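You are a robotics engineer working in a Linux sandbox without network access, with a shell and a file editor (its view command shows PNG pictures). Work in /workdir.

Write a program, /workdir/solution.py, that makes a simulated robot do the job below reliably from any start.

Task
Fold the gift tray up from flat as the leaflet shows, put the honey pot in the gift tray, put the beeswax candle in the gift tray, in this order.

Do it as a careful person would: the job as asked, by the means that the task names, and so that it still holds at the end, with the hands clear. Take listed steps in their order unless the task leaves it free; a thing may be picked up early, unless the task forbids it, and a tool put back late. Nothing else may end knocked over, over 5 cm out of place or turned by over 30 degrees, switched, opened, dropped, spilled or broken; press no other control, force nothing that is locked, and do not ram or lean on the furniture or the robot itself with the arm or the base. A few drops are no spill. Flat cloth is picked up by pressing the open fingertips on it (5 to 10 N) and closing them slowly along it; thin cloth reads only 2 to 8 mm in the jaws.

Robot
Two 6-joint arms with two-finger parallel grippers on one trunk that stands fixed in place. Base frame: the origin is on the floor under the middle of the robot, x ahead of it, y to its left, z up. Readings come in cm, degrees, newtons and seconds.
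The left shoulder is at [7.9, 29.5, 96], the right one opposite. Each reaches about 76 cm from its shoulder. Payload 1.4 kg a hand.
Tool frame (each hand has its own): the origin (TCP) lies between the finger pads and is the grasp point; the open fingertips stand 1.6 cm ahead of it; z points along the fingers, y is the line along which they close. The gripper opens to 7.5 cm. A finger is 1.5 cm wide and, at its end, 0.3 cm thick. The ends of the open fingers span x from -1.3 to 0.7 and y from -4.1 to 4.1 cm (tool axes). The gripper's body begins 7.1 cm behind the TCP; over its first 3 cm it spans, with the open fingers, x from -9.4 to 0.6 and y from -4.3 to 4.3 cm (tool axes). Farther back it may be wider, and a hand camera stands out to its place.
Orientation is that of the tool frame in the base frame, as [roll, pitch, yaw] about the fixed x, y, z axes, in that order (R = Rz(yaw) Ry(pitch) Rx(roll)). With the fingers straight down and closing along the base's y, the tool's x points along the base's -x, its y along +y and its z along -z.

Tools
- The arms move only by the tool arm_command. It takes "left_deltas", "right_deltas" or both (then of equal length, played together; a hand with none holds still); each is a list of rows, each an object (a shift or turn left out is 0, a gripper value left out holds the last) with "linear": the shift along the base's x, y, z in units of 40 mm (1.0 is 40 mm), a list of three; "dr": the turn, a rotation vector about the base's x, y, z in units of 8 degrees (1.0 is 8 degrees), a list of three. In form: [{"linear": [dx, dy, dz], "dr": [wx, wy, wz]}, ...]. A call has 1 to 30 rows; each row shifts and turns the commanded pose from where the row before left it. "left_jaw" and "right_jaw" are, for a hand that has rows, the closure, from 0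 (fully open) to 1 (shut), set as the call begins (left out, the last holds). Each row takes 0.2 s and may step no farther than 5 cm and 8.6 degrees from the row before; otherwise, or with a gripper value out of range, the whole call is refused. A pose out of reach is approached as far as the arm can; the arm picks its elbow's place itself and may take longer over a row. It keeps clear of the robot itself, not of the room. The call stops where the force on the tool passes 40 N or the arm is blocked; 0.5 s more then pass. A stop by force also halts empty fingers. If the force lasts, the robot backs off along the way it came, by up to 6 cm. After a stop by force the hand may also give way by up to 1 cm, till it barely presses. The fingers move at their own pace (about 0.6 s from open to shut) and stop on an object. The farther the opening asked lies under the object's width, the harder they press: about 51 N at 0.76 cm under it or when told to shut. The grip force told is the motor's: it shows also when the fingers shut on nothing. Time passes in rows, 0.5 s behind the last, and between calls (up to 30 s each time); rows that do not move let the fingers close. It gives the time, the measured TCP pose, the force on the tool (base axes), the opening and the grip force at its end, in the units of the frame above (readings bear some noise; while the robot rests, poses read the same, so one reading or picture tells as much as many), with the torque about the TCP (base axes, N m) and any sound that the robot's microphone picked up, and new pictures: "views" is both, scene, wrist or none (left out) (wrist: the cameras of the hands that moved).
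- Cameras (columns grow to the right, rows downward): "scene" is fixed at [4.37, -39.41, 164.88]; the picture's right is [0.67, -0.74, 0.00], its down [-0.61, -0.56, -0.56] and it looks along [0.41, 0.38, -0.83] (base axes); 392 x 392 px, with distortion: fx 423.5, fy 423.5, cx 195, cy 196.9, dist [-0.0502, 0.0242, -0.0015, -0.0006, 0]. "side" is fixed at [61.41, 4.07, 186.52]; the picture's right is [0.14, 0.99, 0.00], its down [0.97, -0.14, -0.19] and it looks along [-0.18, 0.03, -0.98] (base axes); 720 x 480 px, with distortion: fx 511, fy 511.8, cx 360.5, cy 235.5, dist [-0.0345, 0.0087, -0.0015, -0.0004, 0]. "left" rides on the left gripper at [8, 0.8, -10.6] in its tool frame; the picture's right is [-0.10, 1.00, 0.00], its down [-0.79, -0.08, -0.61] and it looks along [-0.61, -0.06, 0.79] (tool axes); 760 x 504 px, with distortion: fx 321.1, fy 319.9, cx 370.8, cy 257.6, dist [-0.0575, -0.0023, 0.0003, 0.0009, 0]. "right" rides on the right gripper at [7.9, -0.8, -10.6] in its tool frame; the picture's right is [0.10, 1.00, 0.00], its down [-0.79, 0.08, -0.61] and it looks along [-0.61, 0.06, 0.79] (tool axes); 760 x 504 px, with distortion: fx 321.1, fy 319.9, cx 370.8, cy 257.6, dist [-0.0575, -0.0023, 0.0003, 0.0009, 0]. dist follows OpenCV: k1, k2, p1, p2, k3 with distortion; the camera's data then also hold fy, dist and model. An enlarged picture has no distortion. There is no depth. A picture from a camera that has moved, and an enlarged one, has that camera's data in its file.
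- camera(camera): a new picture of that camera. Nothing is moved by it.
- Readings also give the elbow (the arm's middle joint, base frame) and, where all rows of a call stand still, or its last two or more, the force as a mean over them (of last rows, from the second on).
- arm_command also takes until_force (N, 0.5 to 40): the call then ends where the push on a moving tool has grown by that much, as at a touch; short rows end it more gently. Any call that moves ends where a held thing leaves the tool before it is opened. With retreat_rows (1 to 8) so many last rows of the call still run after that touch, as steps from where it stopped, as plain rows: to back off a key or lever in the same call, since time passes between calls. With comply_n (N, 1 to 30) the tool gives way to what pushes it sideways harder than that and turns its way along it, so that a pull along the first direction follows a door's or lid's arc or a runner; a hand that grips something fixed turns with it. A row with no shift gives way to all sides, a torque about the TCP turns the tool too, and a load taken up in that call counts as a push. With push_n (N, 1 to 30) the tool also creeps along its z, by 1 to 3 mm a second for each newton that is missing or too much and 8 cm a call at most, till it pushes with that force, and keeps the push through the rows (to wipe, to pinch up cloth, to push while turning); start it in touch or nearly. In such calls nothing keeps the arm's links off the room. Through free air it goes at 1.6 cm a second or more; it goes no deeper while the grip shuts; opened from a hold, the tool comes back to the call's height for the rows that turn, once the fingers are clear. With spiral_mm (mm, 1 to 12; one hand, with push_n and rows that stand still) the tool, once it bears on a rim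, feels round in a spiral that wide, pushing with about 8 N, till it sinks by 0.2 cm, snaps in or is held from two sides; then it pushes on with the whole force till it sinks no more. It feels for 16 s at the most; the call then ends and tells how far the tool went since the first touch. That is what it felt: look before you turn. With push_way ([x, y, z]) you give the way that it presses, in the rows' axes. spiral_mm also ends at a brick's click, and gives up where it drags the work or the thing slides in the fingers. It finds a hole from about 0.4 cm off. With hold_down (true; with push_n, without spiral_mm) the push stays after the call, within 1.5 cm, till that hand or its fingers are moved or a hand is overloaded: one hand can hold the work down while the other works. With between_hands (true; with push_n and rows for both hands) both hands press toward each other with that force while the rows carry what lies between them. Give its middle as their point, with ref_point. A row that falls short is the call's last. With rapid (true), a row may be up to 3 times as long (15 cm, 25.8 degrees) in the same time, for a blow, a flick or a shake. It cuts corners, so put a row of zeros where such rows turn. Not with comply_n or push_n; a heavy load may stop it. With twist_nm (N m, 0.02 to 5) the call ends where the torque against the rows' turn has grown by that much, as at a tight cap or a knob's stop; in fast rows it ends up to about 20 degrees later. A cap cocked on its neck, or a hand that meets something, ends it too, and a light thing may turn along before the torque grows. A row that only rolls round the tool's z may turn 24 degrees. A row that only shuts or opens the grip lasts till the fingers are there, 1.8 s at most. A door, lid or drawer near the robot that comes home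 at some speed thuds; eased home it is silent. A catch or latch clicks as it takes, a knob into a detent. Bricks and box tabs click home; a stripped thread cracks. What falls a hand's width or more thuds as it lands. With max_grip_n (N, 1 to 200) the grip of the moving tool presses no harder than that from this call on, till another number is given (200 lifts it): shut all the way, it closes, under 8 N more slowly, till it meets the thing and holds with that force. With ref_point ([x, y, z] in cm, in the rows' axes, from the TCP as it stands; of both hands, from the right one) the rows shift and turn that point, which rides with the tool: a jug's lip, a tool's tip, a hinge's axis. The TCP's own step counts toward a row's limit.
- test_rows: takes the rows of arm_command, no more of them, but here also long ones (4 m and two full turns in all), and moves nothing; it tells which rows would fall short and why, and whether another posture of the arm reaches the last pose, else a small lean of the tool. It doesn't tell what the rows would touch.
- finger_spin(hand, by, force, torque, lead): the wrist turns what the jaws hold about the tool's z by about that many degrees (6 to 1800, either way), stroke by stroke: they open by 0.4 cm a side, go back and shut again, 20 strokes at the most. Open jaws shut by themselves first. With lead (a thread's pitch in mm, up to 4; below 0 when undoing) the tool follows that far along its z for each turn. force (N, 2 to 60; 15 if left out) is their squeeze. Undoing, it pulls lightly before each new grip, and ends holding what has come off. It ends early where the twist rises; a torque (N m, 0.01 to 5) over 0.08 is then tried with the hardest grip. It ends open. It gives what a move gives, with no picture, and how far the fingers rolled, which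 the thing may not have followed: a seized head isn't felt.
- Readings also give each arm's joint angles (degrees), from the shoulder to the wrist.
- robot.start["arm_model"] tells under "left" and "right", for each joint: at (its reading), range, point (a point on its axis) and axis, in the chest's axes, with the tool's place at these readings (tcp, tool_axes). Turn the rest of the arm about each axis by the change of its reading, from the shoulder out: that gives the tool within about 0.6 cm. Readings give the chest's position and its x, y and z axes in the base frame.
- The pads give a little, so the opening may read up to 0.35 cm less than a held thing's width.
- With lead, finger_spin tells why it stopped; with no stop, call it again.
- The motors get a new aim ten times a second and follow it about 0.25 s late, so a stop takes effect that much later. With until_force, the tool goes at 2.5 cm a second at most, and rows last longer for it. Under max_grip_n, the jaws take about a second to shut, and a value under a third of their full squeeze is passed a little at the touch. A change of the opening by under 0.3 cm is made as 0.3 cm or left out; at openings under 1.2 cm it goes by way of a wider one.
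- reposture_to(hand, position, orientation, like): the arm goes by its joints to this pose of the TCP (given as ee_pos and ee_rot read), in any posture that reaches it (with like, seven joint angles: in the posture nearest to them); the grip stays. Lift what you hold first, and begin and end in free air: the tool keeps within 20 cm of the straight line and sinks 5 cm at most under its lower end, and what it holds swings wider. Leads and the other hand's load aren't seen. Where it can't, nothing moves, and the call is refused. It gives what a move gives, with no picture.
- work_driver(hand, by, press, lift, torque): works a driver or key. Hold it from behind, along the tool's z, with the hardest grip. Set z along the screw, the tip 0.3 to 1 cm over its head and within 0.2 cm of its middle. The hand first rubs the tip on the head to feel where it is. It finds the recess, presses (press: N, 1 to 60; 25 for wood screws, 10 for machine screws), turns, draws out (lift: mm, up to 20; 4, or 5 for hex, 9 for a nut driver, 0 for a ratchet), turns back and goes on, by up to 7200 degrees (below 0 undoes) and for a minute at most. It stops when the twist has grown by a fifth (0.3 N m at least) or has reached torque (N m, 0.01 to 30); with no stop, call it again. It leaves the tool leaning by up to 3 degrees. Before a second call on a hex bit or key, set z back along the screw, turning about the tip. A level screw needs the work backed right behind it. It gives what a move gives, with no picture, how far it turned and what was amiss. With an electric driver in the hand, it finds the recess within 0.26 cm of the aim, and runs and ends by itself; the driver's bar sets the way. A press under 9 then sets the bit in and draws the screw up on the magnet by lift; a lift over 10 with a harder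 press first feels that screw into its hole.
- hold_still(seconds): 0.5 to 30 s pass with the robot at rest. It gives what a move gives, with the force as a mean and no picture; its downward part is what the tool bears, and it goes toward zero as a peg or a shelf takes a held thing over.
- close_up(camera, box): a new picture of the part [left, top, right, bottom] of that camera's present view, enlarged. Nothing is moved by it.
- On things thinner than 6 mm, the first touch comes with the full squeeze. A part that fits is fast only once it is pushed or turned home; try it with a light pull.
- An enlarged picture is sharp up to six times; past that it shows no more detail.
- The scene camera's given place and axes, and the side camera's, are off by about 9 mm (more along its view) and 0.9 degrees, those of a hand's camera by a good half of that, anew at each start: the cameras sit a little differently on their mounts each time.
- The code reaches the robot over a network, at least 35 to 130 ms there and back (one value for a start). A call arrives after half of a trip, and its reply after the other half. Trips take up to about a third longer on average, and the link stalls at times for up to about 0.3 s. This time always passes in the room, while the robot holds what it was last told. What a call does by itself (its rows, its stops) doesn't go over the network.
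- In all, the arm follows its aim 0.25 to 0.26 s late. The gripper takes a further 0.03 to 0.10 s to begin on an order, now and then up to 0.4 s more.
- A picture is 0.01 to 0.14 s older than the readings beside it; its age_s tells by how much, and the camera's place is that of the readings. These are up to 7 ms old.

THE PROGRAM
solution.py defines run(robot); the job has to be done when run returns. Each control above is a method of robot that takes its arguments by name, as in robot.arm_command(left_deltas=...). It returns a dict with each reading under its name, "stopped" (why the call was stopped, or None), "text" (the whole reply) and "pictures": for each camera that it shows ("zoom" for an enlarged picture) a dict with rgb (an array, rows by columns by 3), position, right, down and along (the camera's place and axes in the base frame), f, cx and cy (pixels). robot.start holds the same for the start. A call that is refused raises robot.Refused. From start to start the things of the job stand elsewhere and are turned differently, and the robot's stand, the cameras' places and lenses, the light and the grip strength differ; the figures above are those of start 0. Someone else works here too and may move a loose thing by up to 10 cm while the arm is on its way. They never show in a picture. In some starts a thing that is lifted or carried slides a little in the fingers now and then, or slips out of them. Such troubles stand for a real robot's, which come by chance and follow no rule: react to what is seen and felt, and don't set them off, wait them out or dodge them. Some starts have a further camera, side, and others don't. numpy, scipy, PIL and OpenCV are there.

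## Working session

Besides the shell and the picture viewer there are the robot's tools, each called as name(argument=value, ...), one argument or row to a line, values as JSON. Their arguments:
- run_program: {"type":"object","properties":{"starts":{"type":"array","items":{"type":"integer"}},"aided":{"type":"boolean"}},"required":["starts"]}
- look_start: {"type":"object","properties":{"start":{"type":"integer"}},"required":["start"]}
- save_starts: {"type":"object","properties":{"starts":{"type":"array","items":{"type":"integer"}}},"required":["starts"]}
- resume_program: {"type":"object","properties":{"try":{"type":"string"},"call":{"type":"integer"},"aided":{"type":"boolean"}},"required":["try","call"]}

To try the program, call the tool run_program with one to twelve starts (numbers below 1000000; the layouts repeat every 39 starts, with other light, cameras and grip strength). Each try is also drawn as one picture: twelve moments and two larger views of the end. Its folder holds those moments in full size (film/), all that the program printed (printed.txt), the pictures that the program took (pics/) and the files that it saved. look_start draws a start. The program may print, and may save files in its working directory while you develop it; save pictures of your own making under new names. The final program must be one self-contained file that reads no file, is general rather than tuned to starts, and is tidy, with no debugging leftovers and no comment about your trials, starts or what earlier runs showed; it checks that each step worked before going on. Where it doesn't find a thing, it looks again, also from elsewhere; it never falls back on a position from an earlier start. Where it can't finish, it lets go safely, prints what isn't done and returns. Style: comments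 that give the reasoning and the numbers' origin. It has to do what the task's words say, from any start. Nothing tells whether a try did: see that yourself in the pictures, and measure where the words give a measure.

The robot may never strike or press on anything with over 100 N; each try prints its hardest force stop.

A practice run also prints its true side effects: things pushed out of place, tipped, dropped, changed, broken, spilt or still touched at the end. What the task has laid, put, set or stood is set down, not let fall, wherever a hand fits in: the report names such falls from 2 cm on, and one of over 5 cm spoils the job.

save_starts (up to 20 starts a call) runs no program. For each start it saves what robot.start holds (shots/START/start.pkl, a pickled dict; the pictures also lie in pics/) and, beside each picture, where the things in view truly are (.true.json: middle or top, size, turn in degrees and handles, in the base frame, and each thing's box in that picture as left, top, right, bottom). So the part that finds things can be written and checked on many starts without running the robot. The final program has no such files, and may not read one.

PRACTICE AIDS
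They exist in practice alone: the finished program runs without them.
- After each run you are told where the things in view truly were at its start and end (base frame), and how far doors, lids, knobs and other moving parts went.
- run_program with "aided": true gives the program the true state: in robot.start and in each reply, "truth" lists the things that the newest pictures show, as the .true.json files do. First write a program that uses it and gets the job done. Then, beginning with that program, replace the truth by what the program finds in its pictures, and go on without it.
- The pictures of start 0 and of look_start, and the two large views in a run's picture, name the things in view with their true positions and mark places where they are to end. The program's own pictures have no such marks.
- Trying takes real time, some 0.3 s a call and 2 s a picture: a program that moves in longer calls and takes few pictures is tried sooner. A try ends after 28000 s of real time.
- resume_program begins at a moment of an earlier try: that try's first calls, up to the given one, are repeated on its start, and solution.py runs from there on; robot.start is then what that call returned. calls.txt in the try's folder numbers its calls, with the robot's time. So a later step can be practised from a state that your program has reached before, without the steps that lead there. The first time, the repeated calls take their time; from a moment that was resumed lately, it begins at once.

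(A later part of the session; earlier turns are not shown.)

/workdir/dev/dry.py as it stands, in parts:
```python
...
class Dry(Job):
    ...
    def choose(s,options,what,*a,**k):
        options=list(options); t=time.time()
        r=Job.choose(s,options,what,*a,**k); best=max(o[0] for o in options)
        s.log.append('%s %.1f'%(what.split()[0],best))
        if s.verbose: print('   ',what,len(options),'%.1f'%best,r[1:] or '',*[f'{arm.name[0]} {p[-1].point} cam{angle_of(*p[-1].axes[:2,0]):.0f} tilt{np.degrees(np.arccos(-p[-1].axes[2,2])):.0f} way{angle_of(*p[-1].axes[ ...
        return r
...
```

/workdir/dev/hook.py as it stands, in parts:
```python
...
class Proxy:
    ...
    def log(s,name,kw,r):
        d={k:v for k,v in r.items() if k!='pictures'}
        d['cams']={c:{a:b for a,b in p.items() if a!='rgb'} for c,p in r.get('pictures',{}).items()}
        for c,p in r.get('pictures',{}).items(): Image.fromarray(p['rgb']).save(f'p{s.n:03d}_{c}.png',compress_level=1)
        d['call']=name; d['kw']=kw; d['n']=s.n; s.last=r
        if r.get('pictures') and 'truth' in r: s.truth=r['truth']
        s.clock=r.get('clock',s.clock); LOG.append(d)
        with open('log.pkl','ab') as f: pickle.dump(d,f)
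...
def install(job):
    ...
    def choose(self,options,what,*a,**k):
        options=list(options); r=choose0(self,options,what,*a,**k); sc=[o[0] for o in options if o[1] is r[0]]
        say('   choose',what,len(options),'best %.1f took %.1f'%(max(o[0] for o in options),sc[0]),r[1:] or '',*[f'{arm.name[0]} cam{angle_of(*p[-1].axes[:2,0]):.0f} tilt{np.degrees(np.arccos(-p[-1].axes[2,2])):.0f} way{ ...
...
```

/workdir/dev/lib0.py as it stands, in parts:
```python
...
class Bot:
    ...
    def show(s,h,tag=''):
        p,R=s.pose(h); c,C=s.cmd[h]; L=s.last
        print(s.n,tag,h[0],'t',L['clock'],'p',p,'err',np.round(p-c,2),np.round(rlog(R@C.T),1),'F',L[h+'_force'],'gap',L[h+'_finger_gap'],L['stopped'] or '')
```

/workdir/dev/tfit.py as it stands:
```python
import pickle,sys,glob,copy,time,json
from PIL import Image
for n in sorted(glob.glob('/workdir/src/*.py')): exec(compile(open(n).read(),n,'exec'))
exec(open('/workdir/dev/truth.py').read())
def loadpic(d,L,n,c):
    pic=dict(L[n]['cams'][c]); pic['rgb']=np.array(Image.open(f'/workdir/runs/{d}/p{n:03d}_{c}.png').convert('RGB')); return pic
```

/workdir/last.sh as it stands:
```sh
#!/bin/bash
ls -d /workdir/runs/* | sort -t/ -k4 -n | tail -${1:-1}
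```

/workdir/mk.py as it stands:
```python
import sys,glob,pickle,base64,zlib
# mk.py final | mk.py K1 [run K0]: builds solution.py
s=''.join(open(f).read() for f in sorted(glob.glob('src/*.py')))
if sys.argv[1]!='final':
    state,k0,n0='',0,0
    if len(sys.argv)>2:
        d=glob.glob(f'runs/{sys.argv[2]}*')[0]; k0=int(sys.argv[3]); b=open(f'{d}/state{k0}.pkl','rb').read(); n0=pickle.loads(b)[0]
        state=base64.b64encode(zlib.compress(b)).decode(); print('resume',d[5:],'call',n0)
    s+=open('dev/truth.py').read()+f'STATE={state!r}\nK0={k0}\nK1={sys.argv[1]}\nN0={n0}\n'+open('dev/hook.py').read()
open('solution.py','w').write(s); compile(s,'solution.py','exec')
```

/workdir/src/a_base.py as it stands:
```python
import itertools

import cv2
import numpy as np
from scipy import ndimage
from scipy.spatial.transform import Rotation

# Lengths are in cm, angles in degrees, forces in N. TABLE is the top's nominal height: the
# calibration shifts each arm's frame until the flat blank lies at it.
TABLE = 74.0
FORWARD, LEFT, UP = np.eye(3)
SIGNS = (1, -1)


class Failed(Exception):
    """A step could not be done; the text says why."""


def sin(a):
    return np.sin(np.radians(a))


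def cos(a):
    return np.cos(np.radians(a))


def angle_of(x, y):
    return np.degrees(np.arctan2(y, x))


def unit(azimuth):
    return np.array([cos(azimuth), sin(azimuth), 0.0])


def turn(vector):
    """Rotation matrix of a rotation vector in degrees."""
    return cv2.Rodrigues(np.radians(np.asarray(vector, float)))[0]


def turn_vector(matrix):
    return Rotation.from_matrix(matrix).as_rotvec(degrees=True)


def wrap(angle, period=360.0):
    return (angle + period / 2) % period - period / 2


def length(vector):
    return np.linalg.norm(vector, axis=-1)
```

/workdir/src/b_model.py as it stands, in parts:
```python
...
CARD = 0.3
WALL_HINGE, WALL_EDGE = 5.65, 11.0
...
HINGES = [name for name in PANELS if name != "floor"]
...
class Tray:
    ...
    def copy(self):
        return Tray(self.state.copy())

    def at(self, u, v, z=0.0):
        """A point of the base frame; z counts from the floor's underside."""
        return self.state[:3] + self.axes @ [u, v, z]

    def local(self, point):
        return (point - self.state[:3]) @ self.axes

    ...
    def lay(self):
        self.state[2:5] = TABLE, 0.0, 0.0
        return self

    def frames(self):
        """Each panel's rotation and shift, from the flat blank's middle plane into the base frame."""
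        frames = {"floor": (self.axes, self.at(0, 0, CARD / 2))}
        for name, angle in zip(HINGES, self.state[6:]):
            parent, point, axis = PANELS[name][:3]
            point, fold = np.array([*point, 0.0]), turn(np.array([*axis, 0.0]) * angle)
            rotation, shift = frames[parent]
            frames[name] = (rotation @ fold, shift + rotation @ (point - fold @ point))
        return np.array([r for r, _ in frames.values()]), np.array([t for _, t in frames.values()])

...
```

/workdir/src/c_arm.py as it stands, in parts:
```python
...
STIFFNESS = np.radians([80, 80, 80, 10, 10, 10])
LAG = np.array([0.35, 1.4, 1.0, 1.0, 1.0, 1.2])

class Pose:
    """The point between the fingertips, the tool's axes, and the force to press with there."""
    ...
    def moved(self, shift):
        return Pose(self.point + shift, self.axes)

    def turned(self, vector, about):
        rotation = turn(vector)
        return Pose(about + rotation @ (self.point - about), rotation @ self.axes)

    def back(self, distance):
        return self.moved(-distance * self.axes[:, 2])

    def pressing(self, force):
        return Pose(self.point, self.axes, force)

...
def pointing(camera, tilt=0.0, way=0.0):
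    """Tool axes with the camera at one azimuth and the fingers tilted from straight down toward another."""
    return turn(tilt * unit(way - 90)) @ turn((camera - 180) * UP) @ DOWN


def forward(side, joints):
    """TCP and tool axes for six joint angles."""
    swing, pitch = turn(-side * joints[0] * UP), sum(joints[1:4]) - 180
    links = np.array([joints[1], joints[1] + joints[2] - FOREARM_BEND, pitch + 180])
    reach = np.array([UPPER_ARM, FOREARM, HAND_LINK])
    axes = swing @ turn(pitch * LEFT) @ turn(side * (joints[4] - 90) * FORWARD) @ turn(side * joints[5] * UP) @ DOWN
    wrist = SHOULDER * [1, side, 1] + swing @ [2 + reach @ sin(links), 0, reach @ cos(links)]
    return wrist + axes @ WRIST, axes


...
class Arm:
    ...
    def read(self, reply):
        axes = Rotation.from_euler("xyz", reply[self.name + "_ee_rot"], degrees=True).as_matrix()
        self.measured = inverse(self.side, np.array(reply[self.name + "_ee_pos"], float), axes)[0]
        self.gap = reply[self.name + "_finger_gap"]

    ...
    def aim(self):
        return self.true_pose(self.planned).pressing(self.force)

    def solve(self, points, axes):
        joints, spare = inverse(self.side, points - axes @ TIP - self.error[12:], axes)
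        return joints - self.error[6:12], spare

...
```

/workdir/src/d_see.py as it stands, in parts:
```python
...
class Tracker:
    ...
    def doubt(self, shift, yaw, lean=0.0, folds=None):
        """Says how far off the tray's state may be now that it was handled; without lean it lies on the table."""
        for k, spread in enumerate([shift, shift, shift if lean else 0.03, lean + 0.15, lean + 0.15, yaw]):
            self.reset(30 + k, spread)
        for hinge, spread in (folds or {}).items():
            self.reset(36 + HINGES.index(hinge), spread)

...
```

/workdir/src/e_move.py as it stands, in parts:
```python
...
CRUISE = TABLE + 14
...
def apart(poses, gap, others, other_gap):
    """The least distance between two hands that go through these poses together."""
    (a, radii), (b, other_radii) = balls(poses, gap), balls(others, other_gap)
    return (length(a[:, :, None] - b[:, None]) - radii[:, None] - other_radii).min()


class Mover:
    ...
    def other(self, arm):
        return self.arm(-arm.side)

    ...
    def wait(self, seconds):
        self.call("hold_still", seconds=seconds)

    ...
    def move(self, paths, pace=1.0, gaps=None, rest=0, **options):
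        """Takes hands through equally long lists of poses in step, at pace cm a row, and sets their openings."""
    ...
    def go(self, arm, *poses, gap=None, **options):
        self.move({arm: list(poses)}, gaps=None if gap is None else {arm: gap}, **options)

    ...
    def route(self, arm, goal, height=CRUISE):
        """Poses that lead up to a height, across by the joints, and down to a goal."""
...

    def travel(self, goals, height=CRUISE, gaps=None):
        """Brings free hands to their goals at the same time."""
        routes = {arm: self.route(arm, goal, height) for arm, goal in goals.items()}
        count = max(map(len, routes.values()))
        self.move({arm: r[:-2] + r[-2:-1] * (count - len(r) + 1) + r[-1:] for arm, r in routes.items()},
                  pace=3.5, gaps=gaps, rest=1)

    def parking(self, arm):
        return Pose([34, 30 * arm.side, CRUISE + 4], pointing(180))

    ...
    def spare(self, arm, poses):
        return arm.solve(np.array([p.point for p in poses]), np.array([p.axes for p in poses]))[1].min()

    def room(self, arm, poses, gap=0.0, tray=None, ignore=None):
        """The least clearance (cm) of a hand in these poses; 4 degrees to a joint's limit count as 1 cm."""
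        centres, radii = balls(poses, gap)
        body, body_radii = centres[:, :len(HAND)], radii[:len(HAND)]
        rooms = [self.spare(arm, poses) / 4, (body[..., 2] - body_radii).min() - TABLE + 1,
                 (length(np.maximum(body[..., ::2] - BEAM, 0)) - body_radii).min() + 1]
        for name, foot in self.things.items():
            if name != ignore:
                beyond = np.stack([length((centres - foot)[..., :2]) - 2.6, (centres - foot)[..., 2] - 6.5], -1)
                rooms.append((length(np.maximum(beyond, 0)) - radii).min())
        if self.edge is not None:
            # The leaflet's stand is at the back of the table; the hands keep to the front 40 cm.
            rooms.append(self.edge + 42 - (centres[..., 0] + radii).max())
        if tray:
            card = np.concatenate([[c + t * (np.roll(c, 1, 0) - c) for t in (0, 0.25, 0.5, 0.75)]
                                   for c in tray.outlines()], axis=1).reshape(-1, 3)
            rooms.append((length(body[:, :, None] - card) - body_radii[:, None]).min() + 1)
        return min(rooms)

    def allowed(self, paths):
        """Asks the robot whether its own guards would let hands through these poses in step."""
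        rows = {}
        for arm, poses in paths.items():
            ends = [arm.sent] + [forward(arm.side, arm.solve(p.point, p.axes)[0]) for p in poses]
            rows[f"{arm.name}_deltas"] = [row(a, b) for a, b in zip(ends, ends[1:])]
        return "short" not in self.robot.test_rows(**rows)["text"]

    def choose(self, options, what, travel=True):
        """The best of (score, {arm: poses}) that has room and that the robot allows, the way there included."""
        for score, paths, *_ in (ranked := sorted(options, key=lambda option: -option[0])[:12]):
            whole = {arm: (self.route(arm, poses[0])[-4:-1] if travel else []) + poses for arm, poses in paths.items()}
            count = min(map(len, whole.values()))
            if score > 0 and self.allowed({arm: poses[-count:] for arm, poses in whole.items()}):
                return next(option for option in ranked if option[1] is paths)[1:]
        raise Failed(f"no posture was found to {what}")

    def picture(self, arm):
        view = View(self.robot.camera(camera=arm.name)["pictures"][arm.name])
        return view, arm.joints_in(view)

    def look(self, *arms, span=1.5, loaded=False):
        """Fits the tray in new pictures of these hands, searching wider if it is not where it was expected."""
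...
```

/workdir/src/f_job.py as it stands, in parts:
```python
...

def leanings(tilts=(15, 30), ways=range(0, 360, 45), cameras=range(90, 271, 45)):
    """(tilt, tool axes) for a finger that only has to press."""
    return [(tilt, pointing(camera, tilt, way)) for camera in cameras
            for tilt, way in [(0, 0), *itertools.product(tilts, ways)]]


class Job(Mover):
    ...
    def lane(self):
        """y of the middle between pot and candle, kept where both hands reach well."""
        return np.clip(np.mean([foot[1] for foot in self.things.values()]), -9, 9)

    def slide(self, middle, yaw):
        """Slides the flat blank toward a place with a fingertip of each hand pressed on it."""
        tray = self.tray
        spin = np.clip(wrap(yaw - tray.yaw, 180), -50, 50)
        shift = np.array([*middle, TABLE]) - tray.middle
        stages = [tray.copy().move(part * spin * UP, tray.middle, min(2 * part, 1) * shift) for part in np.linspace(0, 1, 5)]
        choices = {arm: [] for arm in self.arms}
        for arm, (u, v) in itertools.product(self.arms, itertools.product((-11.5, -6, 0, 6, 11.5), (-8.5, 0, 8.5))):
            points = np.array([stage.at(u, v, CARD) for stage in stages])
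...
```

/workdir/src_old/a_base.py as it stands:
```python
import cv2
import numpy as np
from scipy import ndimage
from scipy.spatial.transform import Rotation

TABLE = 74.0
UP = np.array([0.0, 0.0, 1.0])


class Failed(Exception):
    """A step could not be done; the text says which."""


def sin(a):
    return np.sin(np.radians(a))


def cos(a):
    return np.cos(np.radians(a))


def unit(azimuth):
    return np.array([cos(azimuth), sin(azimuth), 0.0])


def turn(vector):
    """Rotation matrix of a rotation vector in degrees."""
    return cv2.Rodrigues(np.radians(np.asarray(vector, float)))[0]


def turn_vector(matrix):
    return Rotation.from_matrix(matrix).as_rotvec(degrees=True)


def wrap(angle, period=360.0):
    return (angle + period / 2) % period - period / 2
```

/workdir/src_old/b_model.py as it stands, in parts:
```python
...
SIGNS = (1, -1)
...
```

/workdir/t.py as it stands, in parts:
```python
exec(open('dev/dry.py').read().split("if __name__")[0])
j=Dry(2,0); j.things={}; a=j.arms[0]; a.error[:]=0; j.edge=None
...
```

```bash
cd /workdir && python3 - <<'E'
s=open('src/c_arm.py').read()
s=s.replace("LAG = np.array([0.35, 1.4, 1.0, 1.0, 1.0, 1.2])","LAG = np.array([0.3, 1.1, 0.85, 0.8, 0.75, 0.65])")
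s=s.replace('''def forward(side, joints):''','''def on_panel(u, v, heading, flip):
    """A grip on a panel, in the flat blank's axes: where the fingertips are and which way they point."""
    return Pose([u, v, 0], np.c_[flip * unit(heading + 90), flip * UP, unit(heading)])


def forward(side, joints):''')
open('src/c_arm.py','w').write(s)

s=open('src/b_model.py').read()
s=s.replace('''    def frames(self):''','''    def folded(self, hinge, angle):
        tray = self.copy()
        tray[hinge] = angle
        return tray

    def frame(self, panel):
        return [part[1 + HINGES.index(panel)] for part in self.frames()]

    def place(self, panel, hold):
        """The hand's pose for a grip on a panel."""
        rotation, shift = self.frame(panel)
        return Pose(rotation @ hold.point + shift, rotation @ hold.axes)

    def hold_of(self, panel, pose):
        """The grip that a hand in this pose has on a panel."""
        rotation, shift = self.frame(panel)
        axes = rotation.T @ pose.axes
        return on_panel(*((pose.point - shift) @ rotation)[:2], angle_of(*axes[:2, 2]), np.sign(axes[2, 1]))

    def frames(self):''')
open('src/b_model.py','w').write(s)

s=open('src/e_move.py').read()
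a=s.index("    def travel(self"); b=s.index("    def parking(self")
s=s[:a]+'''    def routes(self, goals, height=CRUISE):
        routes = {arm: self.route(arm, goal, height) for arm, goal in goals.items()}
        count = max(map(len, routes.values()))
        return {arm: r[:-2] + r[-2:-1] * (count - len(r) + 1) + r[-1:] for arm, r in routes.items()}

    def travel(self, goals, height=CRUISE, gaps=None):
        """Brings free hands to their goals at the same time."""
        self.move(self.routes(goals, height), pace=3.5, gaps=gaps, rest=1)

'''+s[b:]
a=s.index("    def choose(self"); b=s.index("    def picture(self")
s=s[:a]+'''    def choose(self, options, what, height=CRUISE):
        """The best of (score, {arm: poses}, ...) that the robot allows, with the way there at a height, if any."""
        for score, paths, *more in sorted(options, key=lambda option: -option[0])[:25]:
            routes = self.routes({arm: poses[0] for arm, poses in paths.items()}, height) if height else {}
            whole = {arm: routes.get(arm, [None])[:-1] + poses for arm, poses in paths.items()}
            if score > 0 and min(self.spare(*path) for path in whole.items()) > 0.5 and self.allowed(whole):
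                return paths, *more
        raise Failed(f"no posture was found to {what}")

'''+s[b:]
s=s.replace('''        return min(rooms)

    def allowed''','''        return min(rooms)

    def ease(self, arm, poses, *arguments, **options):
        """A posture's score: its room, up to 3 cm, less a little for a twisted wrist."""
        twist = abs(arm.solve(poses[0].point, poses[0].axes)[0][5])
        return min(self.room(arm, poses, *arguments, **options), 3) * (1 - twist / 800)

    def allowed''')
open('src/e_move.py','w').write(s)

s=open('src/f_job.py').read()
a=s.index("    def slide(self")
s=s[:a]+'''    def watching(self, arm):
        """A pose beside the tray from which this hand's camera sees all of it."""
        x, y, _ = self.tray.middle
        return Pose([np.clip(x - 2, 31, 40), np.clip(y * arm.side + 26, 20, 40) * arm.side, CRUISE + 3],
                    pointing(120 * arm.side))

    def withdraw(self, arm, distance=4.5):
        """Draws a hand straight back out of the work, and sets it to watch."""
        self.go(arm, arm.aim.back(distance), pace=1.5)
        self.travel({arm: self.watching(arm)})

    def has_moved(self, *arms):
        """Looks at the tray once more, and tells whether it is no longer where the hands were sent for it."""
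        before = self.tray.copy()
        self.look(*arms)
        return length(self.tray.middle - before.middle) > 1.5 or abs(wrap(self.tray.yaw - before.yaw)) > 6

    # ---- sliding the flat blank

    def slide(self, middle, yaw):
        """Slides the flat blank toward a place with a fingertip of each hand pressed on it."""
        tray = self.tray
        spin = np.clip(wrap(yaw - tray.yaw, 180), -50, 50)
        shift = np.array([*middle, TABLE]) - tray.middle
        stages = [tray.copy().move(part * spin * UP, tray.middle, part * shift) for part in np.linspace(0, 1, 5)]
        choices = {arm: [] for arm in self.arms}
        for arm, (u, v) in itertools.product(self.arms, itertools.product((-11.5, -6, 0, 6, 11.5), (-8.5, 0, 8.5))):
            points = np.array([stage.at(u, v, CARD) for stage in stages])
            if points[:, 0].min() > self.edge + 3 and (points[2] - stages[2].middle)[1] * arm.side > 4:
                postures = [(self.ease(arm, poses[::2]) - tilt / 80, poses) for tilt, axes in leanings()
                            for poses in [[Pose(point, axes) for point in points]]]
                choices[arm] += sorted(postures, key=lambda posture: -posture[0])[:4]
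        # Fingers far apart and on opposite sides of the middle steer best.
        options = [(min(a, b, apart(left[::2], 0, right[::2], 0) - 5) + length(left[0].point - right[0].point) / 30
                    - length(left[0].point + right[0].point - 2 * tray.middle) / 20,
                    {arm: [poses[0].moved(4 * UP)] + poses for arm, poses in zip(self.arms, (left, right))})
                   for (a, left), (b, right) in itertools.product(*choices.values())]
        paths, = self.choose(options, "slide the blank")
        self.travel({arm: poses[0] for arm, poses in paths.items()}, gaps=dict.fromkeys(self.arms, 0.0))
        if self.has_moved(*self.arms):
            return
        press = -6.0 * UP
        self.move({arm: [poses[1].moved(0.5 * UP), poses[1].pressing(press)] for arm, poses in paths.items()}, pace=1.2)
        # The soft arms trail and the fingers creep, so what is still missing is seen and made up.
        goal = stages[-1]
        for _ in range(5):
            spin, shift = wrap(goal.yaw - tray.yaw), goal.middle - tray.middle
            if abs(spin) < 4 and length(shift) < 0.9:
                break
            drags = {arm: [arm.aim.turned(part * spin * UP, tray.middle).moved(part * shift * [1, 1, 0]).point
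                           for part in np.linspace(0.25, 1, 4)] for arm in self.arms}
            drags = {arm: [Pose(point, arm.aim.axes, press) for point in points] for arm, points in drags.items()}
            if (min(self.room(arm, poses) for arm, poses in drags.items()) < 0.3 or not self.allowed(drags)
                    or max(length(arm.aim.point - arm.pose.point) for arm in self.arms) > 3.5):
                break
            self.move(drags, pace=1.5, rest=2)
            tray.move(0.7 * spin * UP, tray.middle, 0.7 * shift).lay()
            self.tracker.doubt(2, 10)
            self.look(*self.arms, span=4, loaded=True)
        self.move({arm: [arm.pose, arm.pose.moved(6 * UP)] for arm in self.arms}, pace=2.5, rest=1)
        self.tracker.doubt(1, 4)
        self.look(*self.arms)

    def bring_to_edge(self):
        """Lays the blank lengthwise toward the robot, with one end flap out over the table's edge."""
        for _ in range(8):
            goal = np.array([self.edge + 9, self.lane()])
            askew = abs(wrap(self.tray.yaw, 180))
            if askew < 7 and abs(self.tray.middle[0] - goal[0]) < 1.5 and abs(self.tray.middle[1] - goal[1]) < 4:
                return
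            # While it turns it stays farther in, where both hands find table under it.
            self.slide(goal if askew < 40 else [max(self.edge + 13, 32), goal[1]], 0)
        raise Failed("the blank could not be brought to the table's edge")

    # ---- folding

    def swing(self, arm, hinge, hold, angle):
        """Turns a gripped panel about its crease; the table holds the floor against it."""
        angles = np.linspace(self.tray.lay()[hinge], angle, int(abs(angle - self.tray[hinge]) / 12) + 2)
        self.go(arm, *[self.tray.folded(hinge, a).place(hinge, hold) for a in angles], pace=0.9, rest=1)
        self.tray[hinge] = angle

    def crease(self, arm, hinge, hold, aim, slack):
        """Overbends a gripped panel till it stands at an angle by itself; the fingers end open round it."""
        bend = aim + SPRING_BACK
        for _ in range(4):
            self.swing(arm, hinge, hold, bend)
            self.wait(SETTING_TIME)
            self.swing(arm, hinge, hold, aim)
            self.grip(arm, 3.0)
            self.tracker.doubt(0.6, 3, folds=dict.fromkeys(HINGES, 1.5) | {hinge: 8})
            self.look(self.other(arm), arm)
            miss = aim - self.tray[hinge]
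            if abs(miss) < slack:
                return
            bend = bend + miss if (bend - aim) * miss > 0 else aim + np.sign(miss) * (SPRING_BACK - 4)
            hold = self.seize(arm, hinge)
        raise Failed("a crease did not take")

    def seize(self, arm, panel):
        """Shuts the fingers on the panel that stands between them."""
        hold = self.tray.hold_of(panel, arm.pose)
        self.go(arm, self.tray.place(panel, hold))
        self.grip(arm, 0)
        return hold

    def wall_holds(self, s, places=(-3, 0, 3), leans=(-30, -15, 0, 15, 30)):
        return [on_panel(u, s * (WALL_HINGE + 2.3), lean - 90 * s, flip)
                for u in places for lean in leans for flip in SIGNS]

    def first_wall(self):
        """Seesaws the blank on the table's edge, slips a finger under a long wall, and folds it."""
        tray = self.tray
        far, options = np.sign(tray.axes[0, 0]), []
        for hand in self.arms:
            presser, s = self.other(hand), int(far * hand.side)
            wall, grips, presses = ("wall", s), [], []
            for hold in self.wall_holds(s, (3 * far, 5.5 * far)):
                swing = [tray.folded(wall, a).place(wall, hold) for a in (35, 80, 125)]
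                # The lower fingertip is to skim the table, and to end 2.6 cm in under the wall's edge.
                lower = swing[0].point - SCOOP_GAP / 2 * tray.folded(wall, 35).frame(wall)[0][:, 2]
                entry = swing[0].moved(tray.at(hold.point[0], s * (WALL_EDGE - 2.6), 0.4) - lower)
                outside = entry.moved(4.5 * s * tray.axes[:, 1])
                poses = [outside.moved(3 * UP), outside, entry]
                grips.append((min(self.ease(hand, poses, SCOOP_GAP), self.ease(hand, swing)), poses))
            for lever, v, tilt, way in itertools.product((3, 2.2, 1.5), (2.5, 4.5), (15, 22, 30, 36), (0, 30)):
                point = tray.at(0, -s * v, CARD)
                point += tray.axes[:, 0] * (self.edge - lever - point[0]) / tray.axes[0, 0]
                touch = Pose(point, pointing(180, tilt, 180 - hand.side * way))
                poses = [touch.moved(3 * UP), touch, touch.moved(-0.35 * lever * UP)]
                # The nearer to the robot, the more the hand has to lean back over the rising blank.
                shy = max(17.5 - 0.11 * tilt * cos(way) - point[0], 0)
                presses.append((min(self.ease(presser, poses), 1.5) + lever / 2 - max(tilt - 22, 0) / 20 - shy, poses, lever))
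            options += [(min(a, apart(scoop[1:], SCOOP_GAP, press[1:], 0) - 3) + b / 2, {hand: scoop, presser: press},
                         hand, wall, lever)
                        for a, scoop in sorted(grips, key=lambda grip: -grip[0])[:2] for b, press, lever in presses]
        paths, hand, wall, lever = self.choose(options, "seesaw the blank")
        presser = self.other(hand)
        self.travel({arm: poses[0] for arm, poses in paths.items()}, gaps={hand: SCOOP_GAP, presser: 0})
        if self.has_moved(*self.arms):
            return
        self.move({arm: poses[1:2] for arm, poses in paths.items()})
        scoop, flat, rise = paths[hand][2], tray.copy(), 0.0
        spot = flat.local(scoop.point) * [1, 0, 0] + [0, wall[1] * WALL_EDGE, 0]
        span = flat.at(*spot)[0] - self.edge
        for _ in range(5):
            more = np.clip((2.6 - rise) / span, -0.1, 0.2)
            self.go(presser, presser.aim.moved(-1.3 * lever * more * UP), pace=0.3, rest=1)
            tray.move(-np.degrees(more) * LEFT, np.array([self.edge, 0, TABLE]))
            self.tracker.doubt(0.7, 2, 6, {h: 3.0 for h in HINGES})
            self.look(hand, presser)
            rise = tray.at(*spot)[2] - TABLE
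            if 1.5 < rise < 3.8:
                break
        else:
            raise Failed("the blank did not tip up")
        self.go(hand, scoop.moved((tray.at(*spot) - flat.at(*spot)) * [1, 1, 0]), pace=0.8)
        self.go(presser, presser.aim.moved(2 * UP), pace=0.5)
        tray.state[:] = flat.state
        self.withdraw(presser, 3)
        self.grip(hand, 0)
        tray[wall] = 32
        self.tracker.doubt(1.0, 3, 3, {wall: 5})
        self.look(presser, hand, loaded=True)
        hold = tray.hold_of(wall, hand.pose)
        self.crease(hand, wall, hold, WALL_ANGLE, 3.5)
        self.withdraw(hand)

    def take_wall(self, options, what):
        """Grips a standing wall from above, in the best of the planned ways; None if the tray has moved."""
        paths, arm, wall, hold, *more = self.choose(options, what)
        self.travel({arm: paths[arm][0]}, gaps={arm: 3.5})
        if self.has_moved(*self.arms):
            return None
        pose = self.tray.place(wall, hold)
        self.go(arm, pose.back(4.5), pose)
        self.grip(arm, 0)
        return arm, wall, self.tray.hold_of(wall, arm.pose), *more

    def hand_over(self, panel, pivots, holds, reach, angles):
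        """One hand tips the tray up by a standing wall, and the other takes a panel that lay flat."""
        tray, options = self.tray, []
        worker = self.arm(np.sign((tray.frame(panel)[0] @ holds[0].point + tray.frame(panel)[1] - tray.middle)[1]))
        holder = self.other(worker)
        for tipped in pivots:
            takes = []
            for hold in holds:
                pose = tipped.place(panel, hold)
                poses = [pose.back(reach), pose] + [tray.folded(panel, a).place(panel, hold) for a in angles]
                takes.append((self.ease(worker, poses, 3.0), poses, hold))
            a, take, hold = max(takes, key=lambda option: option[0])
            for wall in [("wall", s) for s in SIGNS if tray["wall", s] > 60]:
                for grip in self.wall_holds(wall[1]):
                    poses = [tray.place(wall, grip).back(4.5), tray.place(wall, grip), tipped.place(wall, grip)]
                    b = min(self.ease(holder, poses + [poses[2].back(4.5)], 3.0), apart(poses[2:], 0, take[1:2], 3.0) - 5)
                    options.append((min(a, b) + 0.1 * (a + b), {holder: poses}, holder, wall, grip, tipped, hold))
        before = tray.copy()
        taken = self.take_wall(options, "tip the tray up")
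        if not taken:
            return None
        _, wall, grip, tipped, hold = taken
        tipped = tipped.copy().move(wrap(tray.yaw - before.yaw) * UP, before.middle, tray.middle - before.middle)
        self.go(holder, tipped.place(wall, grip), pace=0.7)
        tray.state[:] = tipped.state
        self.tracker.doubt(0.8, 3, 4, dict.fromkeys(HINGES, 4))
        self.travel({worker: tray.place(panel, hold).back(reach + 1)}, gaps={worker: 4.0})
        self.look(worker, holder)
        pose = tray.place(panel, hold)
        self.go(worker, pose.back(reach), pose)
        self.grip(worker, 0)
        hold = tray.hold_of(panel, worker.pose)
        self.grip(holder, 3.0)
        self.withdraw(holder)
        tray.state[6:] = before.state[6:]
        tray.lay()[panel] = angles[0]
        self.go(worker, tray.place(panel, hold), pace=0.8)
        return worker, hold

    def second_wall(self):
        tray = self.tray
        s = min(SIGNS, key=lambda s: tray["wall", s])
        pivots = [tray.copy().move(s * angle * tray.axes[:, 0], tray.at(0, -s * WALL_HINGE), 0.2 * UP) for angle in (25, 35)]
        taken = self.hand_over(("wall", s), pivots, self.wall_holds(s), 4.5, (35, 80, 125))
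        if taken:
            self.crease(taken[0], ("wall", s), taken[1], WALL_ANGLE, 3.5)
            self.withdraw(taken[0])

    def turn_across(self):
        """Sets the tray down crosswise, so that each hand has one of its ends."""
        tray, options = self.tray, []
        middle = np.array([max(self.edge + 8, 32), self.lane(), TABLE])
        for arm, s, spin in itertools.product(self.arms, SIGNS, wrap(np.array([90, -90]) - tray.yaw)):
            stages = [tray.copy().move(part * spin * UP, tray.middle, part * (middle - tray.middle))
                      for part in np.linspace(0, 1, 5)]
            for hold in self.wall_holds(s, (0,)):
                poses = [stage.place(("wall", s), hold) for stage in stages]
                poses = [poses[0].back(4.5)] + poses + [poses[-1].back(4.5)]
                options.append((self.ease(arm, poses, 3.0), {arm: poses}, arm, ("wall", s), hold, stages))
        taken = self.take_wall(options, "turn the tray")
        if taken:
            arm, wall, hold, stages = taken
            self.go(arm, arm.aim.moved(UP), *[stage.place(wall, hold).moved(UP) for stage in stages[1:]],
                    stages[-1].place(wall, hold))
            self.grip(arm, 3.0)
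            tray.state[:] = stages[-1].state
            self.tracker.doubt(1, 4)
            self.withdraw(arm)
            self.look(*self.arms)

    def steps(self):
        return [self.survey, self.bring_to_edge, self.first_wall, self.second_wall, self.turn_across]
'''
s=s.replace('''def leanings(''','''# A crease springs back by about this much once it has been held bent for some seconds.
SPRING_BACK, SETTING_TIME = 35.0, 8.0
# Walls that lean in would catch the inner end wall, so they are set just short of upright.
WALL_ANGLE = 87.0
SCOOP_GAP = 5.5


def leanings(''')
open('src/f_job.py','w').write(s)
s=open('dev/hook.py').read()
s=s.replace("sc=[o[0] for o in options if o[1] is r[0]]","sc=[o[0] for o in options if o[1] is r[0]]").replace("r[1:] or '',","[x for x in r[1:] if isinstance(x,(tuple,int,float))],")
open('dev/hook.py','w').write(s)
s=open('dev/dry.py').read()
s=s.replace("r[1:] or '',","[x for x in r[1:] if isinstance(x,(tuple,int,float))],")
open('dev/dry.py','w').write(s)
E
python3 dev/dry.py 5 | cut -c1-150
```

```text
0 e29 ok | slide 3.3, slide 3.3, seesaw 4.4, tip 0.7, turn 2.9 | 124s cpu 1s
1 e22 ok | slide 3.7, slide 3.0, seesaw 4.4, tip 2.6, turn 2.9 | 126s cpu 1s
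2 e14 FAILED no posture was found to tip the tray up | slide 3.7, slide 3.0, seesaw 2.7 | 64s cpu 1s
3 e22 ok | slide 3.8, slide 3.0, seesaw 4.4, tip 3.4, turn 2.9 | 125s cpu 1s
4 e23 ok | slide 3.7, slide 3.0, seesaw 4.4, tip 3.4, turn 2.9 | 126s cpu 1s
5 e19 ok | slide 3.7, slide 3.0, seesaw 4.4, tip 0.8, turn 2.9 | 126s cpu 1s
6 e32 FAILED no posture was found to slide the blank | slide 3.7 | 17s cpu 1s
7 e23 ok | slide 3.9, slide 2.9, seesaw 4.5, tip 0.9, turn 2.9 | 128s cpu 1s
8 e28 ok | slide 3.0, seesaw 4.4, tip 3.2, turn 2.9 | 113s cpu 1s
9 e24 ok | slide 3.5, slide 3.0, seesaw 4.4, tip 3.4, turn 2.9 | 123s cpu 1s
10 e28 ok | slide 3.0, seesaw 4.4, tip 3.4, turn 2.9 | 114s cpu 1s
11 e27 ok | slide 3.7, slide 2.2, seesaw 4.4, tip 3.4, turn 2.9 | 124s cpu 1s
12 e27 FAILED the right hand cannot reach | slide 3.9 | 14s cpu 0s
13 e28 ok | slide 2.9, seesaw 4.4, tip 1.7, turn 2.9 | 111s cpu 1s
14 e21 ok | slide 3.5, slide 3.1, seesaw 4.5, tip 0.8, turn 2.9 | 126s cpu 1s
15 e29 ok | slide 3.5, slide 3.2, seesaw 4.4, tip 1.9, turn 2.9 | 126s cpu 1s
16 e18 FAILED no posture was found to tip the tray up | slide 3.9, slide 2.9, seesaw 4.3 | 64s cpu 1s
17 e28 FAILED no posture was found to slide the blank | slide 3.4 | 17s cpu 1s
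18 e33 ok | slide 3.7, slide 3.4, slide 3.3, seesaw 4.4, tip 0.5, turn 2.9 | 132s cpu 1s
19 e17 ok | slide 3.5, slide 2.0, seesaw 4.2, tip 2.0, turn 2.8 | 123s cpu 1s
20 e22 ok | slide 3.5, slide 3.5, slide 3.0, seesaw 4.4, tip 3.0, turn 2.9 | 137s cpu 1s
21 e23 ok | slide 3.8, slide 3.0, seesaw 4.4, tip 3.4, turn 2.9 | 124s cpu 1s
22 e24 ok | slide 3.9, slide 3.0, seesaw 4.4, tip 3.4, turn 2.9 | 124s cpu 1s
23 e16 FAILED no posture was found to tip the tray up | slide 3.8, slide 2.0, seesaw 4.1 | 65s cpu 1s
24 e34 FAILED no posture was found to slide the blank | slide 3.5 | 19s cpu 1s
25 e17 ok | slide 3.7, slide 2.0, seesaw 4.2, tip 1.8, turn 2.9 | 125s cpu 1s
26 e19 ok | slide 3.9, slide 3.5, slide 3.3, seesaw 4.5, tip 1.2, turn 2.9 | 136s cpu 1s
27 e24 ok | slide 3.9, slide 3.1, seesaw 4.5, tip 1.9, turn 2.9 | 125s cpu 1s
28 e32 FAILED no posture was found to tip the tray up | slide 3.3, slide 3.3, seesaw 4.4 | 61s cpu 1s
29 e34 FAILED the right hand cannot reach | slide 3.5 | 14s cpu 0s
30 e28 ok | slide 3.7, slide 3.1, seesaw 4.4, tip 2.5, turn 2.9 | 128s cpu 1s
31 e34 FAILED no posture was found to slide the blank | slide 3.4 | 16s cpu 1s
32 e24 ok | slide 3.8, slide 3.0, seesaw 4.4, tip 3.4, turn 2.9 | 127s cpu 1s
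33 e25 ok | slide 3.9, slide 3.1, seesaw 4.5, tip 0.4, turn 3.0 | 127s cpu 1s
34 e33 ok | slide 3.7, slide 2.9, seesaw 4.4, tip 1.3, turn 2.9 | 122s cpu 1s
35 e28 ok | slide 3.7, slide 3.0, seesaw 4.3, tip 3.4, turn 2.9 | 126s cpu 1s
36 e22 ok | slide 3.5, slide 3.5, slide 3.0, seesaw 4.4, tip 3.4, turn 2.9 | 134s cpu 1s
37 e28 ok | slide 3.7, slide 2.9, seesaw 4.4, tip 3.4, turn 2.9 | 126s cpu 1s
38 e28 ok | slide 3.0, seesaw 4.4, tip 3.4, turn 2.9 | 114s cpu 1s
```

```bash
cd /workdir && python3 mk.py 5 && cat > show.sh <<'E'
#!/bin/bash
# show.sh n [filter-out regex]: the out.txt of the last n runs from a step on
for d in $(/workdir/last.sh ${1:-1}); do echo "## $d"; sed -n "/=== step ${2:-0} /,\$p" $d/out.txt | grep -v -E "${3:-survey:}" | grep -v -E '^\s+(~|\^|File "solution.py", line [0-9]+, in (run|move)$)' | cut -c1-${4:-190}; done
E
chmod +x show.sh
```

```text
(no output)
```

run_program(
  starts=[3],
  aided=true,
)

```text
start 3: the program ran to its end; ended at 27 s after 22 calls; force stops 0; side effects: gift tray right back ear is still touched; gift tray left side is still touched; picture: runs/022_start3/film.png
truly, at the start (base frame, cm): gift tray middle [39.7, -2.0, 74.1], turned 68.0 degrees; honey pot middle [46.1, 36.5, 77.2], turned -99.0 degrees; gift tray inside top [39.3, -1.9, 74.3], turned 68.0 degrees; beeswax candle middle [44.3, -27.4, 76.7], turned -88.0 degrees; gift tray right back ear middle [36.1, 11.2, 74.1], turned to -0.0 degrees (shut 90.0, open 0.0); gift tray back wall middle [32.0, 1.0, 74.1], turned to -0.0 degrees (shut 90.0, open 0.0); gift tray right outer wall middle [43.9, 8.7, 74.1], turned to 0.0 degrees (shut 90.0, open 0.0); gift tray right wall top middle [45.0, 11.4, 74.1], turned to -0.0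 degrees (shut 90.0, open 0.0); gift tray right inner wall middle [46.1, 14.2, 74.1], turned to -0.0 degrees (shut 90.0, open 0.0); gift tray right front ear middle [51.3, 5.1, 74.1], turned to -0.0 degrees (shut 90.0, open 0.0); gift tray left back ear middle [28.0, -9.2, 74.1], turned to 0.0 degrees (shut 90.0, open 0.0); gift tray front wall middle [47.4, -5.1, 74.1], turned to -0.0 degrees (shut 90.0, open 0.0); gift tray left outer wall middle [35.4, -12.7, 74.1], turned to 0.0 degrees (shut 90.0, open 0.0); gift tray left wall top middle [34.3, -15.5, 74.1], turned to -0.0 degrees (shut 90.0, open 0.0); gift tray left front ear middle [43.2, -15.2, 74.1], turned to -0.0 degrees (shut 90.0, open 0.0); gift tray left inner wall middle [33.2, -18.2, 74.1], turned to -0.0 degrees (shut 90.0, open 0.0)
truly, at the end (base frame, cm): gift tray middle [36.5, 3.5, 74.1], turned 26.0 degrees; honey pot middle [46.1, 36.5, 77.2], turned -99.0 degrees; gift tray inside top [36.3, 3.8, 74.3], turned 26.0 degrees; beeswax candle middle [44.3, -27.4, 76.7], turned -88.0 degrees; gift tray right back ear middle [42.7, 15.6, 74.1], turned to -0.0 degrees (shut 90.0, open 0.0); gift tray left outer wall middle [26.2, -1.6, 74.1], turned to -0.0 degrees (shut 90.0, open 0.0); gift tray left front ear middle [30.3, -8.7, 74.2], turned to 0.0 degrees (shut 90.0, open 0.0); gift tray left wall top middle [23.5, -2.9, 74.1], turned to 0.3 degrees (shut 90.0, open 0.0); gift tray left inner wall middle [20.9, -4.2, 74.2], turned to 0.0 degrees (shut 90.0, open 0.0); gift tray right outer wall middle [46.8, 8.5, 74.2], turned to 0.1 degrees (shut 90.0, open 0.0); gift tray right wall top middle [49.5, 9.9, 74.2], turned to 0.0 degrees (shut 90.0, open 0.0); gift tray right inner wall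 middle [52.1, 11.1, 74.2], turned to -0.0 degrees (shut 90.0, open 0.0); gift tray back wall middle [32.8, 10.9, 74.1], turned to 0.0 degrees (shut 90.0, open 0.0); gift tray left back ear middle [23.1, 6.0, 74.2], turned to 0.2 degrees (shut 90.0, open 0.0); gift tray front wall middle [40.2, -4.0, 74.2], turned to 0.7 degrees (shut 90.0, open 0.0); gift tray right front ear middle [49.9, 1.0, 74.2], turned to 0.2 degrees (shut 90.0, open 0.0)
truly, parts that move: gift tray right back ear turns from 90 (shut) to 0 (open) degrees: -0 at the start, -0.1 to -0 on the way, -0 at the end; gift tray back wall turns from 90 (shut) to 0 (open) degrees: -0 at the start, -0 to -0 on the way, 0 at the end; gift tray right outer wall turns from 90 (shut) to 0 (open) degrees: 0 at the start, 0 to 0.1 on the way, 0.1 at the end; gift tray right wall top turns from 90 (shut) to 0 (open) degrees: -0 at the start, -0 to -0 on the way, 0 at the end; gift tray right inner wall turns from 90 (shut) to 0 (open) degrees: -0 at the start, -0 to -0 on the way, -0 at the end; gift tray right front ear turns from 90 (shut) to 0 (open) degrees: -0 at the start, -0 to 0.2 on the way, 0.2 at the end; gift tray left back ear turns from 90 (shut) to 0 (open) degrees: 0 at the start, 0 to 0.2 on the way, 0.2 at the end; gift tray front wall turns from 90 (shut) to 0 (open) degrees: -0 at the start, -0 to 0.7 on the way, 0.7 at the end
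FAILED in step 1 a move ended early (right hand out of reach, approached as far as the arm can)
```

```bash
cd /workdir && ./show.sh 1 1 'slide:'
```

```text
## /workdir/runs/022_start3
=== step 1 call 11 t12
   choose slide the blank 320 best 3.9 took 3.9 [] l cam135 tilt0 way0 r cam180 tilt0 way0
15 fit9 l ok  174/195 m5 (40.7,-1.5,-0.0) l-0,0 y69.4 W0/-0 E0/0/0/0 O0/0/0/0/0/0 | T (39.7,-2.0,0.0) l0,0 y68.0 W-0/-0 E-0/0/-0/-0 O0/-0/-0/0/-0/-0
15 fit10 r ok  124/138 m4 (40.8,-1.5,-0.0) l-0,0 y69.4 W0/-0 E0/0/0/0 O0/0/0/0/-0/0 | T (39.7,-2.0,0.0) l0,0 y68.0 W-0/-0 E-0/0/-0/-0 O0/-0/-0/0/-0/-0
20 fit11 l ok  132/153 m1 (38.4,3.0,-0.0) l-0,-0 y36.2 W0/-0 E0/0/0/0 O-0/0/0/-0/0/0 | T (37.4,2.3,0.0) l0,0 y35.0 W-0/1 E-0/0/0/0 O0/0/-0/-0/0/0
20 fit12 r ok  146/191 m1 (38.3,3.1,0.0) l-0,0 y36.0 W0/-0 E0/0/0/0 O-0/0/0/0/0/-0 | T (37.4,2.3,0.0) l0,0 y35.0 W-0/1 E-0/0/0/0 O0/0/-0/-0/0/0
   !! 22 ["right hand out of reach, approached as far as the arm can=row 6 (row 6: the arm would meet the robot's body; short by 0.6 cm and 0.0 degrees)"]
Traceback (most recent call last):
  File "solution.py", line 1016, in bring_to_edge
    self.slide(goal if askew < 40 else [max(self.edge + 13, 32), goal[1]], 0)
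  File "solution.py", line 1000, in slide
    self.move(drags, pace=1.5, rest=2)
<run_path>.Failed: a move ended early (right hand out of reach, approached as far as the arm can)
```

```bash
cd /workdir && grep -E "slide:" runs/022_start3/out.txt | cut -c1-150; cat > lg.py <<'E'
import pickle,sys,glob
def many(f):
    with open(f,'rb') as h:
        while True:
            try: yield pickle.load(h)
            except EOFError: return
d=glob.glob(f'/workdir/runs/{sys.argv[1]}*')[0]; keys=sys.argv[4:]
for r in many(d+'/log.pkl'):
    if int(sys.argv[2])<=r['n']<=int(sys.argv[3]): print(r['n'],r['call'],*[r.get(k) for k in keys])
E
python3 lg.py 022 16 22 left_ee_pos left_force right_ee_pos right_force right_elbow; python3 lg.py 022 21 21 text
```

```text
13 t19 slide:983 l aim [36.73 12.3   4.31] off [-0.31 -0.25 -0.13] [ 0.1  0.6 -0.8] gap 0.0
13 t19 slide:983 r aim [ 44.63 -15.19   4.29] off [-0.27 -0.14 -0.01] [-0.1  0.6  0. ] gap 0.0
16 t21 slide:987 l aim [36.73 12.3   0.31] off [-0.59 -0.01  0.14] [ 0.2  1.  -0.7] gap 0.0 F [ 0.  0. -6.]
16 t21 slide:987 r aim [ 44.63 -15.19   0.29] off [-0.41 -0.12  0.3 ] [-0.2  0.8 -0.2] gap 0.0 F [ 0.  0. -6.]
18 t25 slide:1000 l aim [44.72 17.31  0.31] off [-2.21 -0.51  0.11] [-1.4  4.5  0.2] gap 0.0 F [ 0.  0. -6.]
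18 t25 slide:1000 r aim [28.81 -6.45  0.29] off [ 2.76 -0.92  0.4 ] [-1.9 -5.8 -0.3] gap 0.0 F [ 0.  0. -6.]
22 t27 slide:1000 l aim [43.65 17.06  0.41] off [0. 0. 0.] [0. 0. 0.] gap 0.0
22 t27 slide:1000 r aim [28.57 -4.22  0.72] off [0. 0. 0.] [0. 0. 0.] gap 0.0
16 arm_command [35.36, 11.41, 75.86] [-1.0, 0.6, 9.4] [43.11, -16.32, 75.96] [1.7, 1.0, 10.4] [28.3, -22.5, 111.31]
17 test_rows None None None None None
18 arm_command [41.92, 15.83, 75.82] [-9.3, 0.7, 9.3] [30.63, -9.08, 75.91] [6.0, -1.7, 7.5] [19.8, -18.9, 117.2]
19 camera None None None None None
20 camera None None None None None
21 test_rows None None None None None
22 arm_command [43.14, 16.02, 75.8] [-10.2, 2.3, 8.1] [27.92, -6.1, 75.96] [2.0, -7.2, 11.2] [18.7, -17.2, 116.99]
21 test_rows every row is in reach
```

```bash
cd /workdir && python3 - <<'E'
s=open('src/e_move.py').read()
s=s.replace('''            ends = [arm.sent] + [forward(arm.side, arm.solve(p.point, p.axes)[0]) for p in poses]
''','''            ends = [arm.sent, *map(copy.copy(arm).command, poses)]
''')
open('src/e_move.py','w').write(s)
s=open('src/a_base.py').read()
s=s.replace("import itertools","import copy\nimport itertools")
open('src/a_base.py','w').write(s)
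s=open('src/f_job.py').read()
s=s.replace('''                postures = [(self.ease(arm, poses[::2]) - tilt / 80, poses) for tilt, axes in leanings()
                            for poses in [[Pose(point, axes) for point in points]]]
''','''                # Fingers that point the way they go put no load on the soft wrist.
                way = (points[-1] - points[0]) / (length(points[-1] - points[0]) + 2)
                postures = [(self.ease(arm, poses[::2]) + axes[:, 2] @ way - tilt / 150, poses)
                            for tilt, axes in leanings() for poses in [[Pose(point, axes) for point in points]]]
''').replace("press = -6.0 * UP","press = -4.5 * UP").replace("tilts=(15, 30)","tilts=(14, 28)")
open('src/f_job.py','w').write(s)
E
python3 dev/dry.py 2 | grep FAIL | cut -c1-150; cat > t.py <<'E'
exec(open('dev/dry.py').read().split("if __name__")[0])
def choose(s,options,what,height=CRUISE):
    try: return Job.choose(s,options,what,height)
    except Failed:
        print(len(options),st(s.tray))
        for score,paths,*m in sorted(options,key=lambda o:-o[0])[:4]:
            routes=s.routes({a:p[0] for a,p in paths.items()})
            print(score,[[round(float(s.spare(a,[p]))) for p in r] for a,r in routes.items()],[s.room(a,p) for a,p in paths.items()])
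        raise
def st(t): return t.state[:6]
Dry.choose=choose
for k in map(int,sys.argv[2:]):
    j=Dry(k,0)
    try:
        for step in j.steps()[1:int(sys.argv[1])]: step()
    except Failed as e: print(k,e, traceback.format_exc()[-700:] if 'reach' in str(e) else '')
E
cp t.py dev/why.py; python3 dev/why.py 2 6 12 17 24 29 31
```

```text
29 e34 FAILED no posture was found to slide the blank | slide 3.7 | 16s cpu 1s
144 [ 47.14   8.14  74.     0.     0.   -13.35]
3.3929638501120754 [[45, 39, 31, 22, 11, 24], [-7, 0, 5, 5, 5, 13]] [np.float64(5.886025906550296), np.float64(3.360683667629951)]
3.3225325898730476 [[45, 39, 31, 22, 11, 24], [-7, 3, 13, 13, 13, 26]] [np.float64(5.886025906550296), np.float64(6.538125702534572)]
3.3095264518259984 [[45, 38, 30, 19, 7, 16], [-7, -1, 3, 4, 4, 16]] [np.float64(4.088014716481547), np.float64(4.063757407238553)]
3.3095264518259984 [[45, 39, 31, 22, 11, 24], [-7, -1, 3, 4, 4, 16]] [np.float64(5.886025906550296), np.float64(4.063757407238553)]
29 no posture was found to slide the blank 
```

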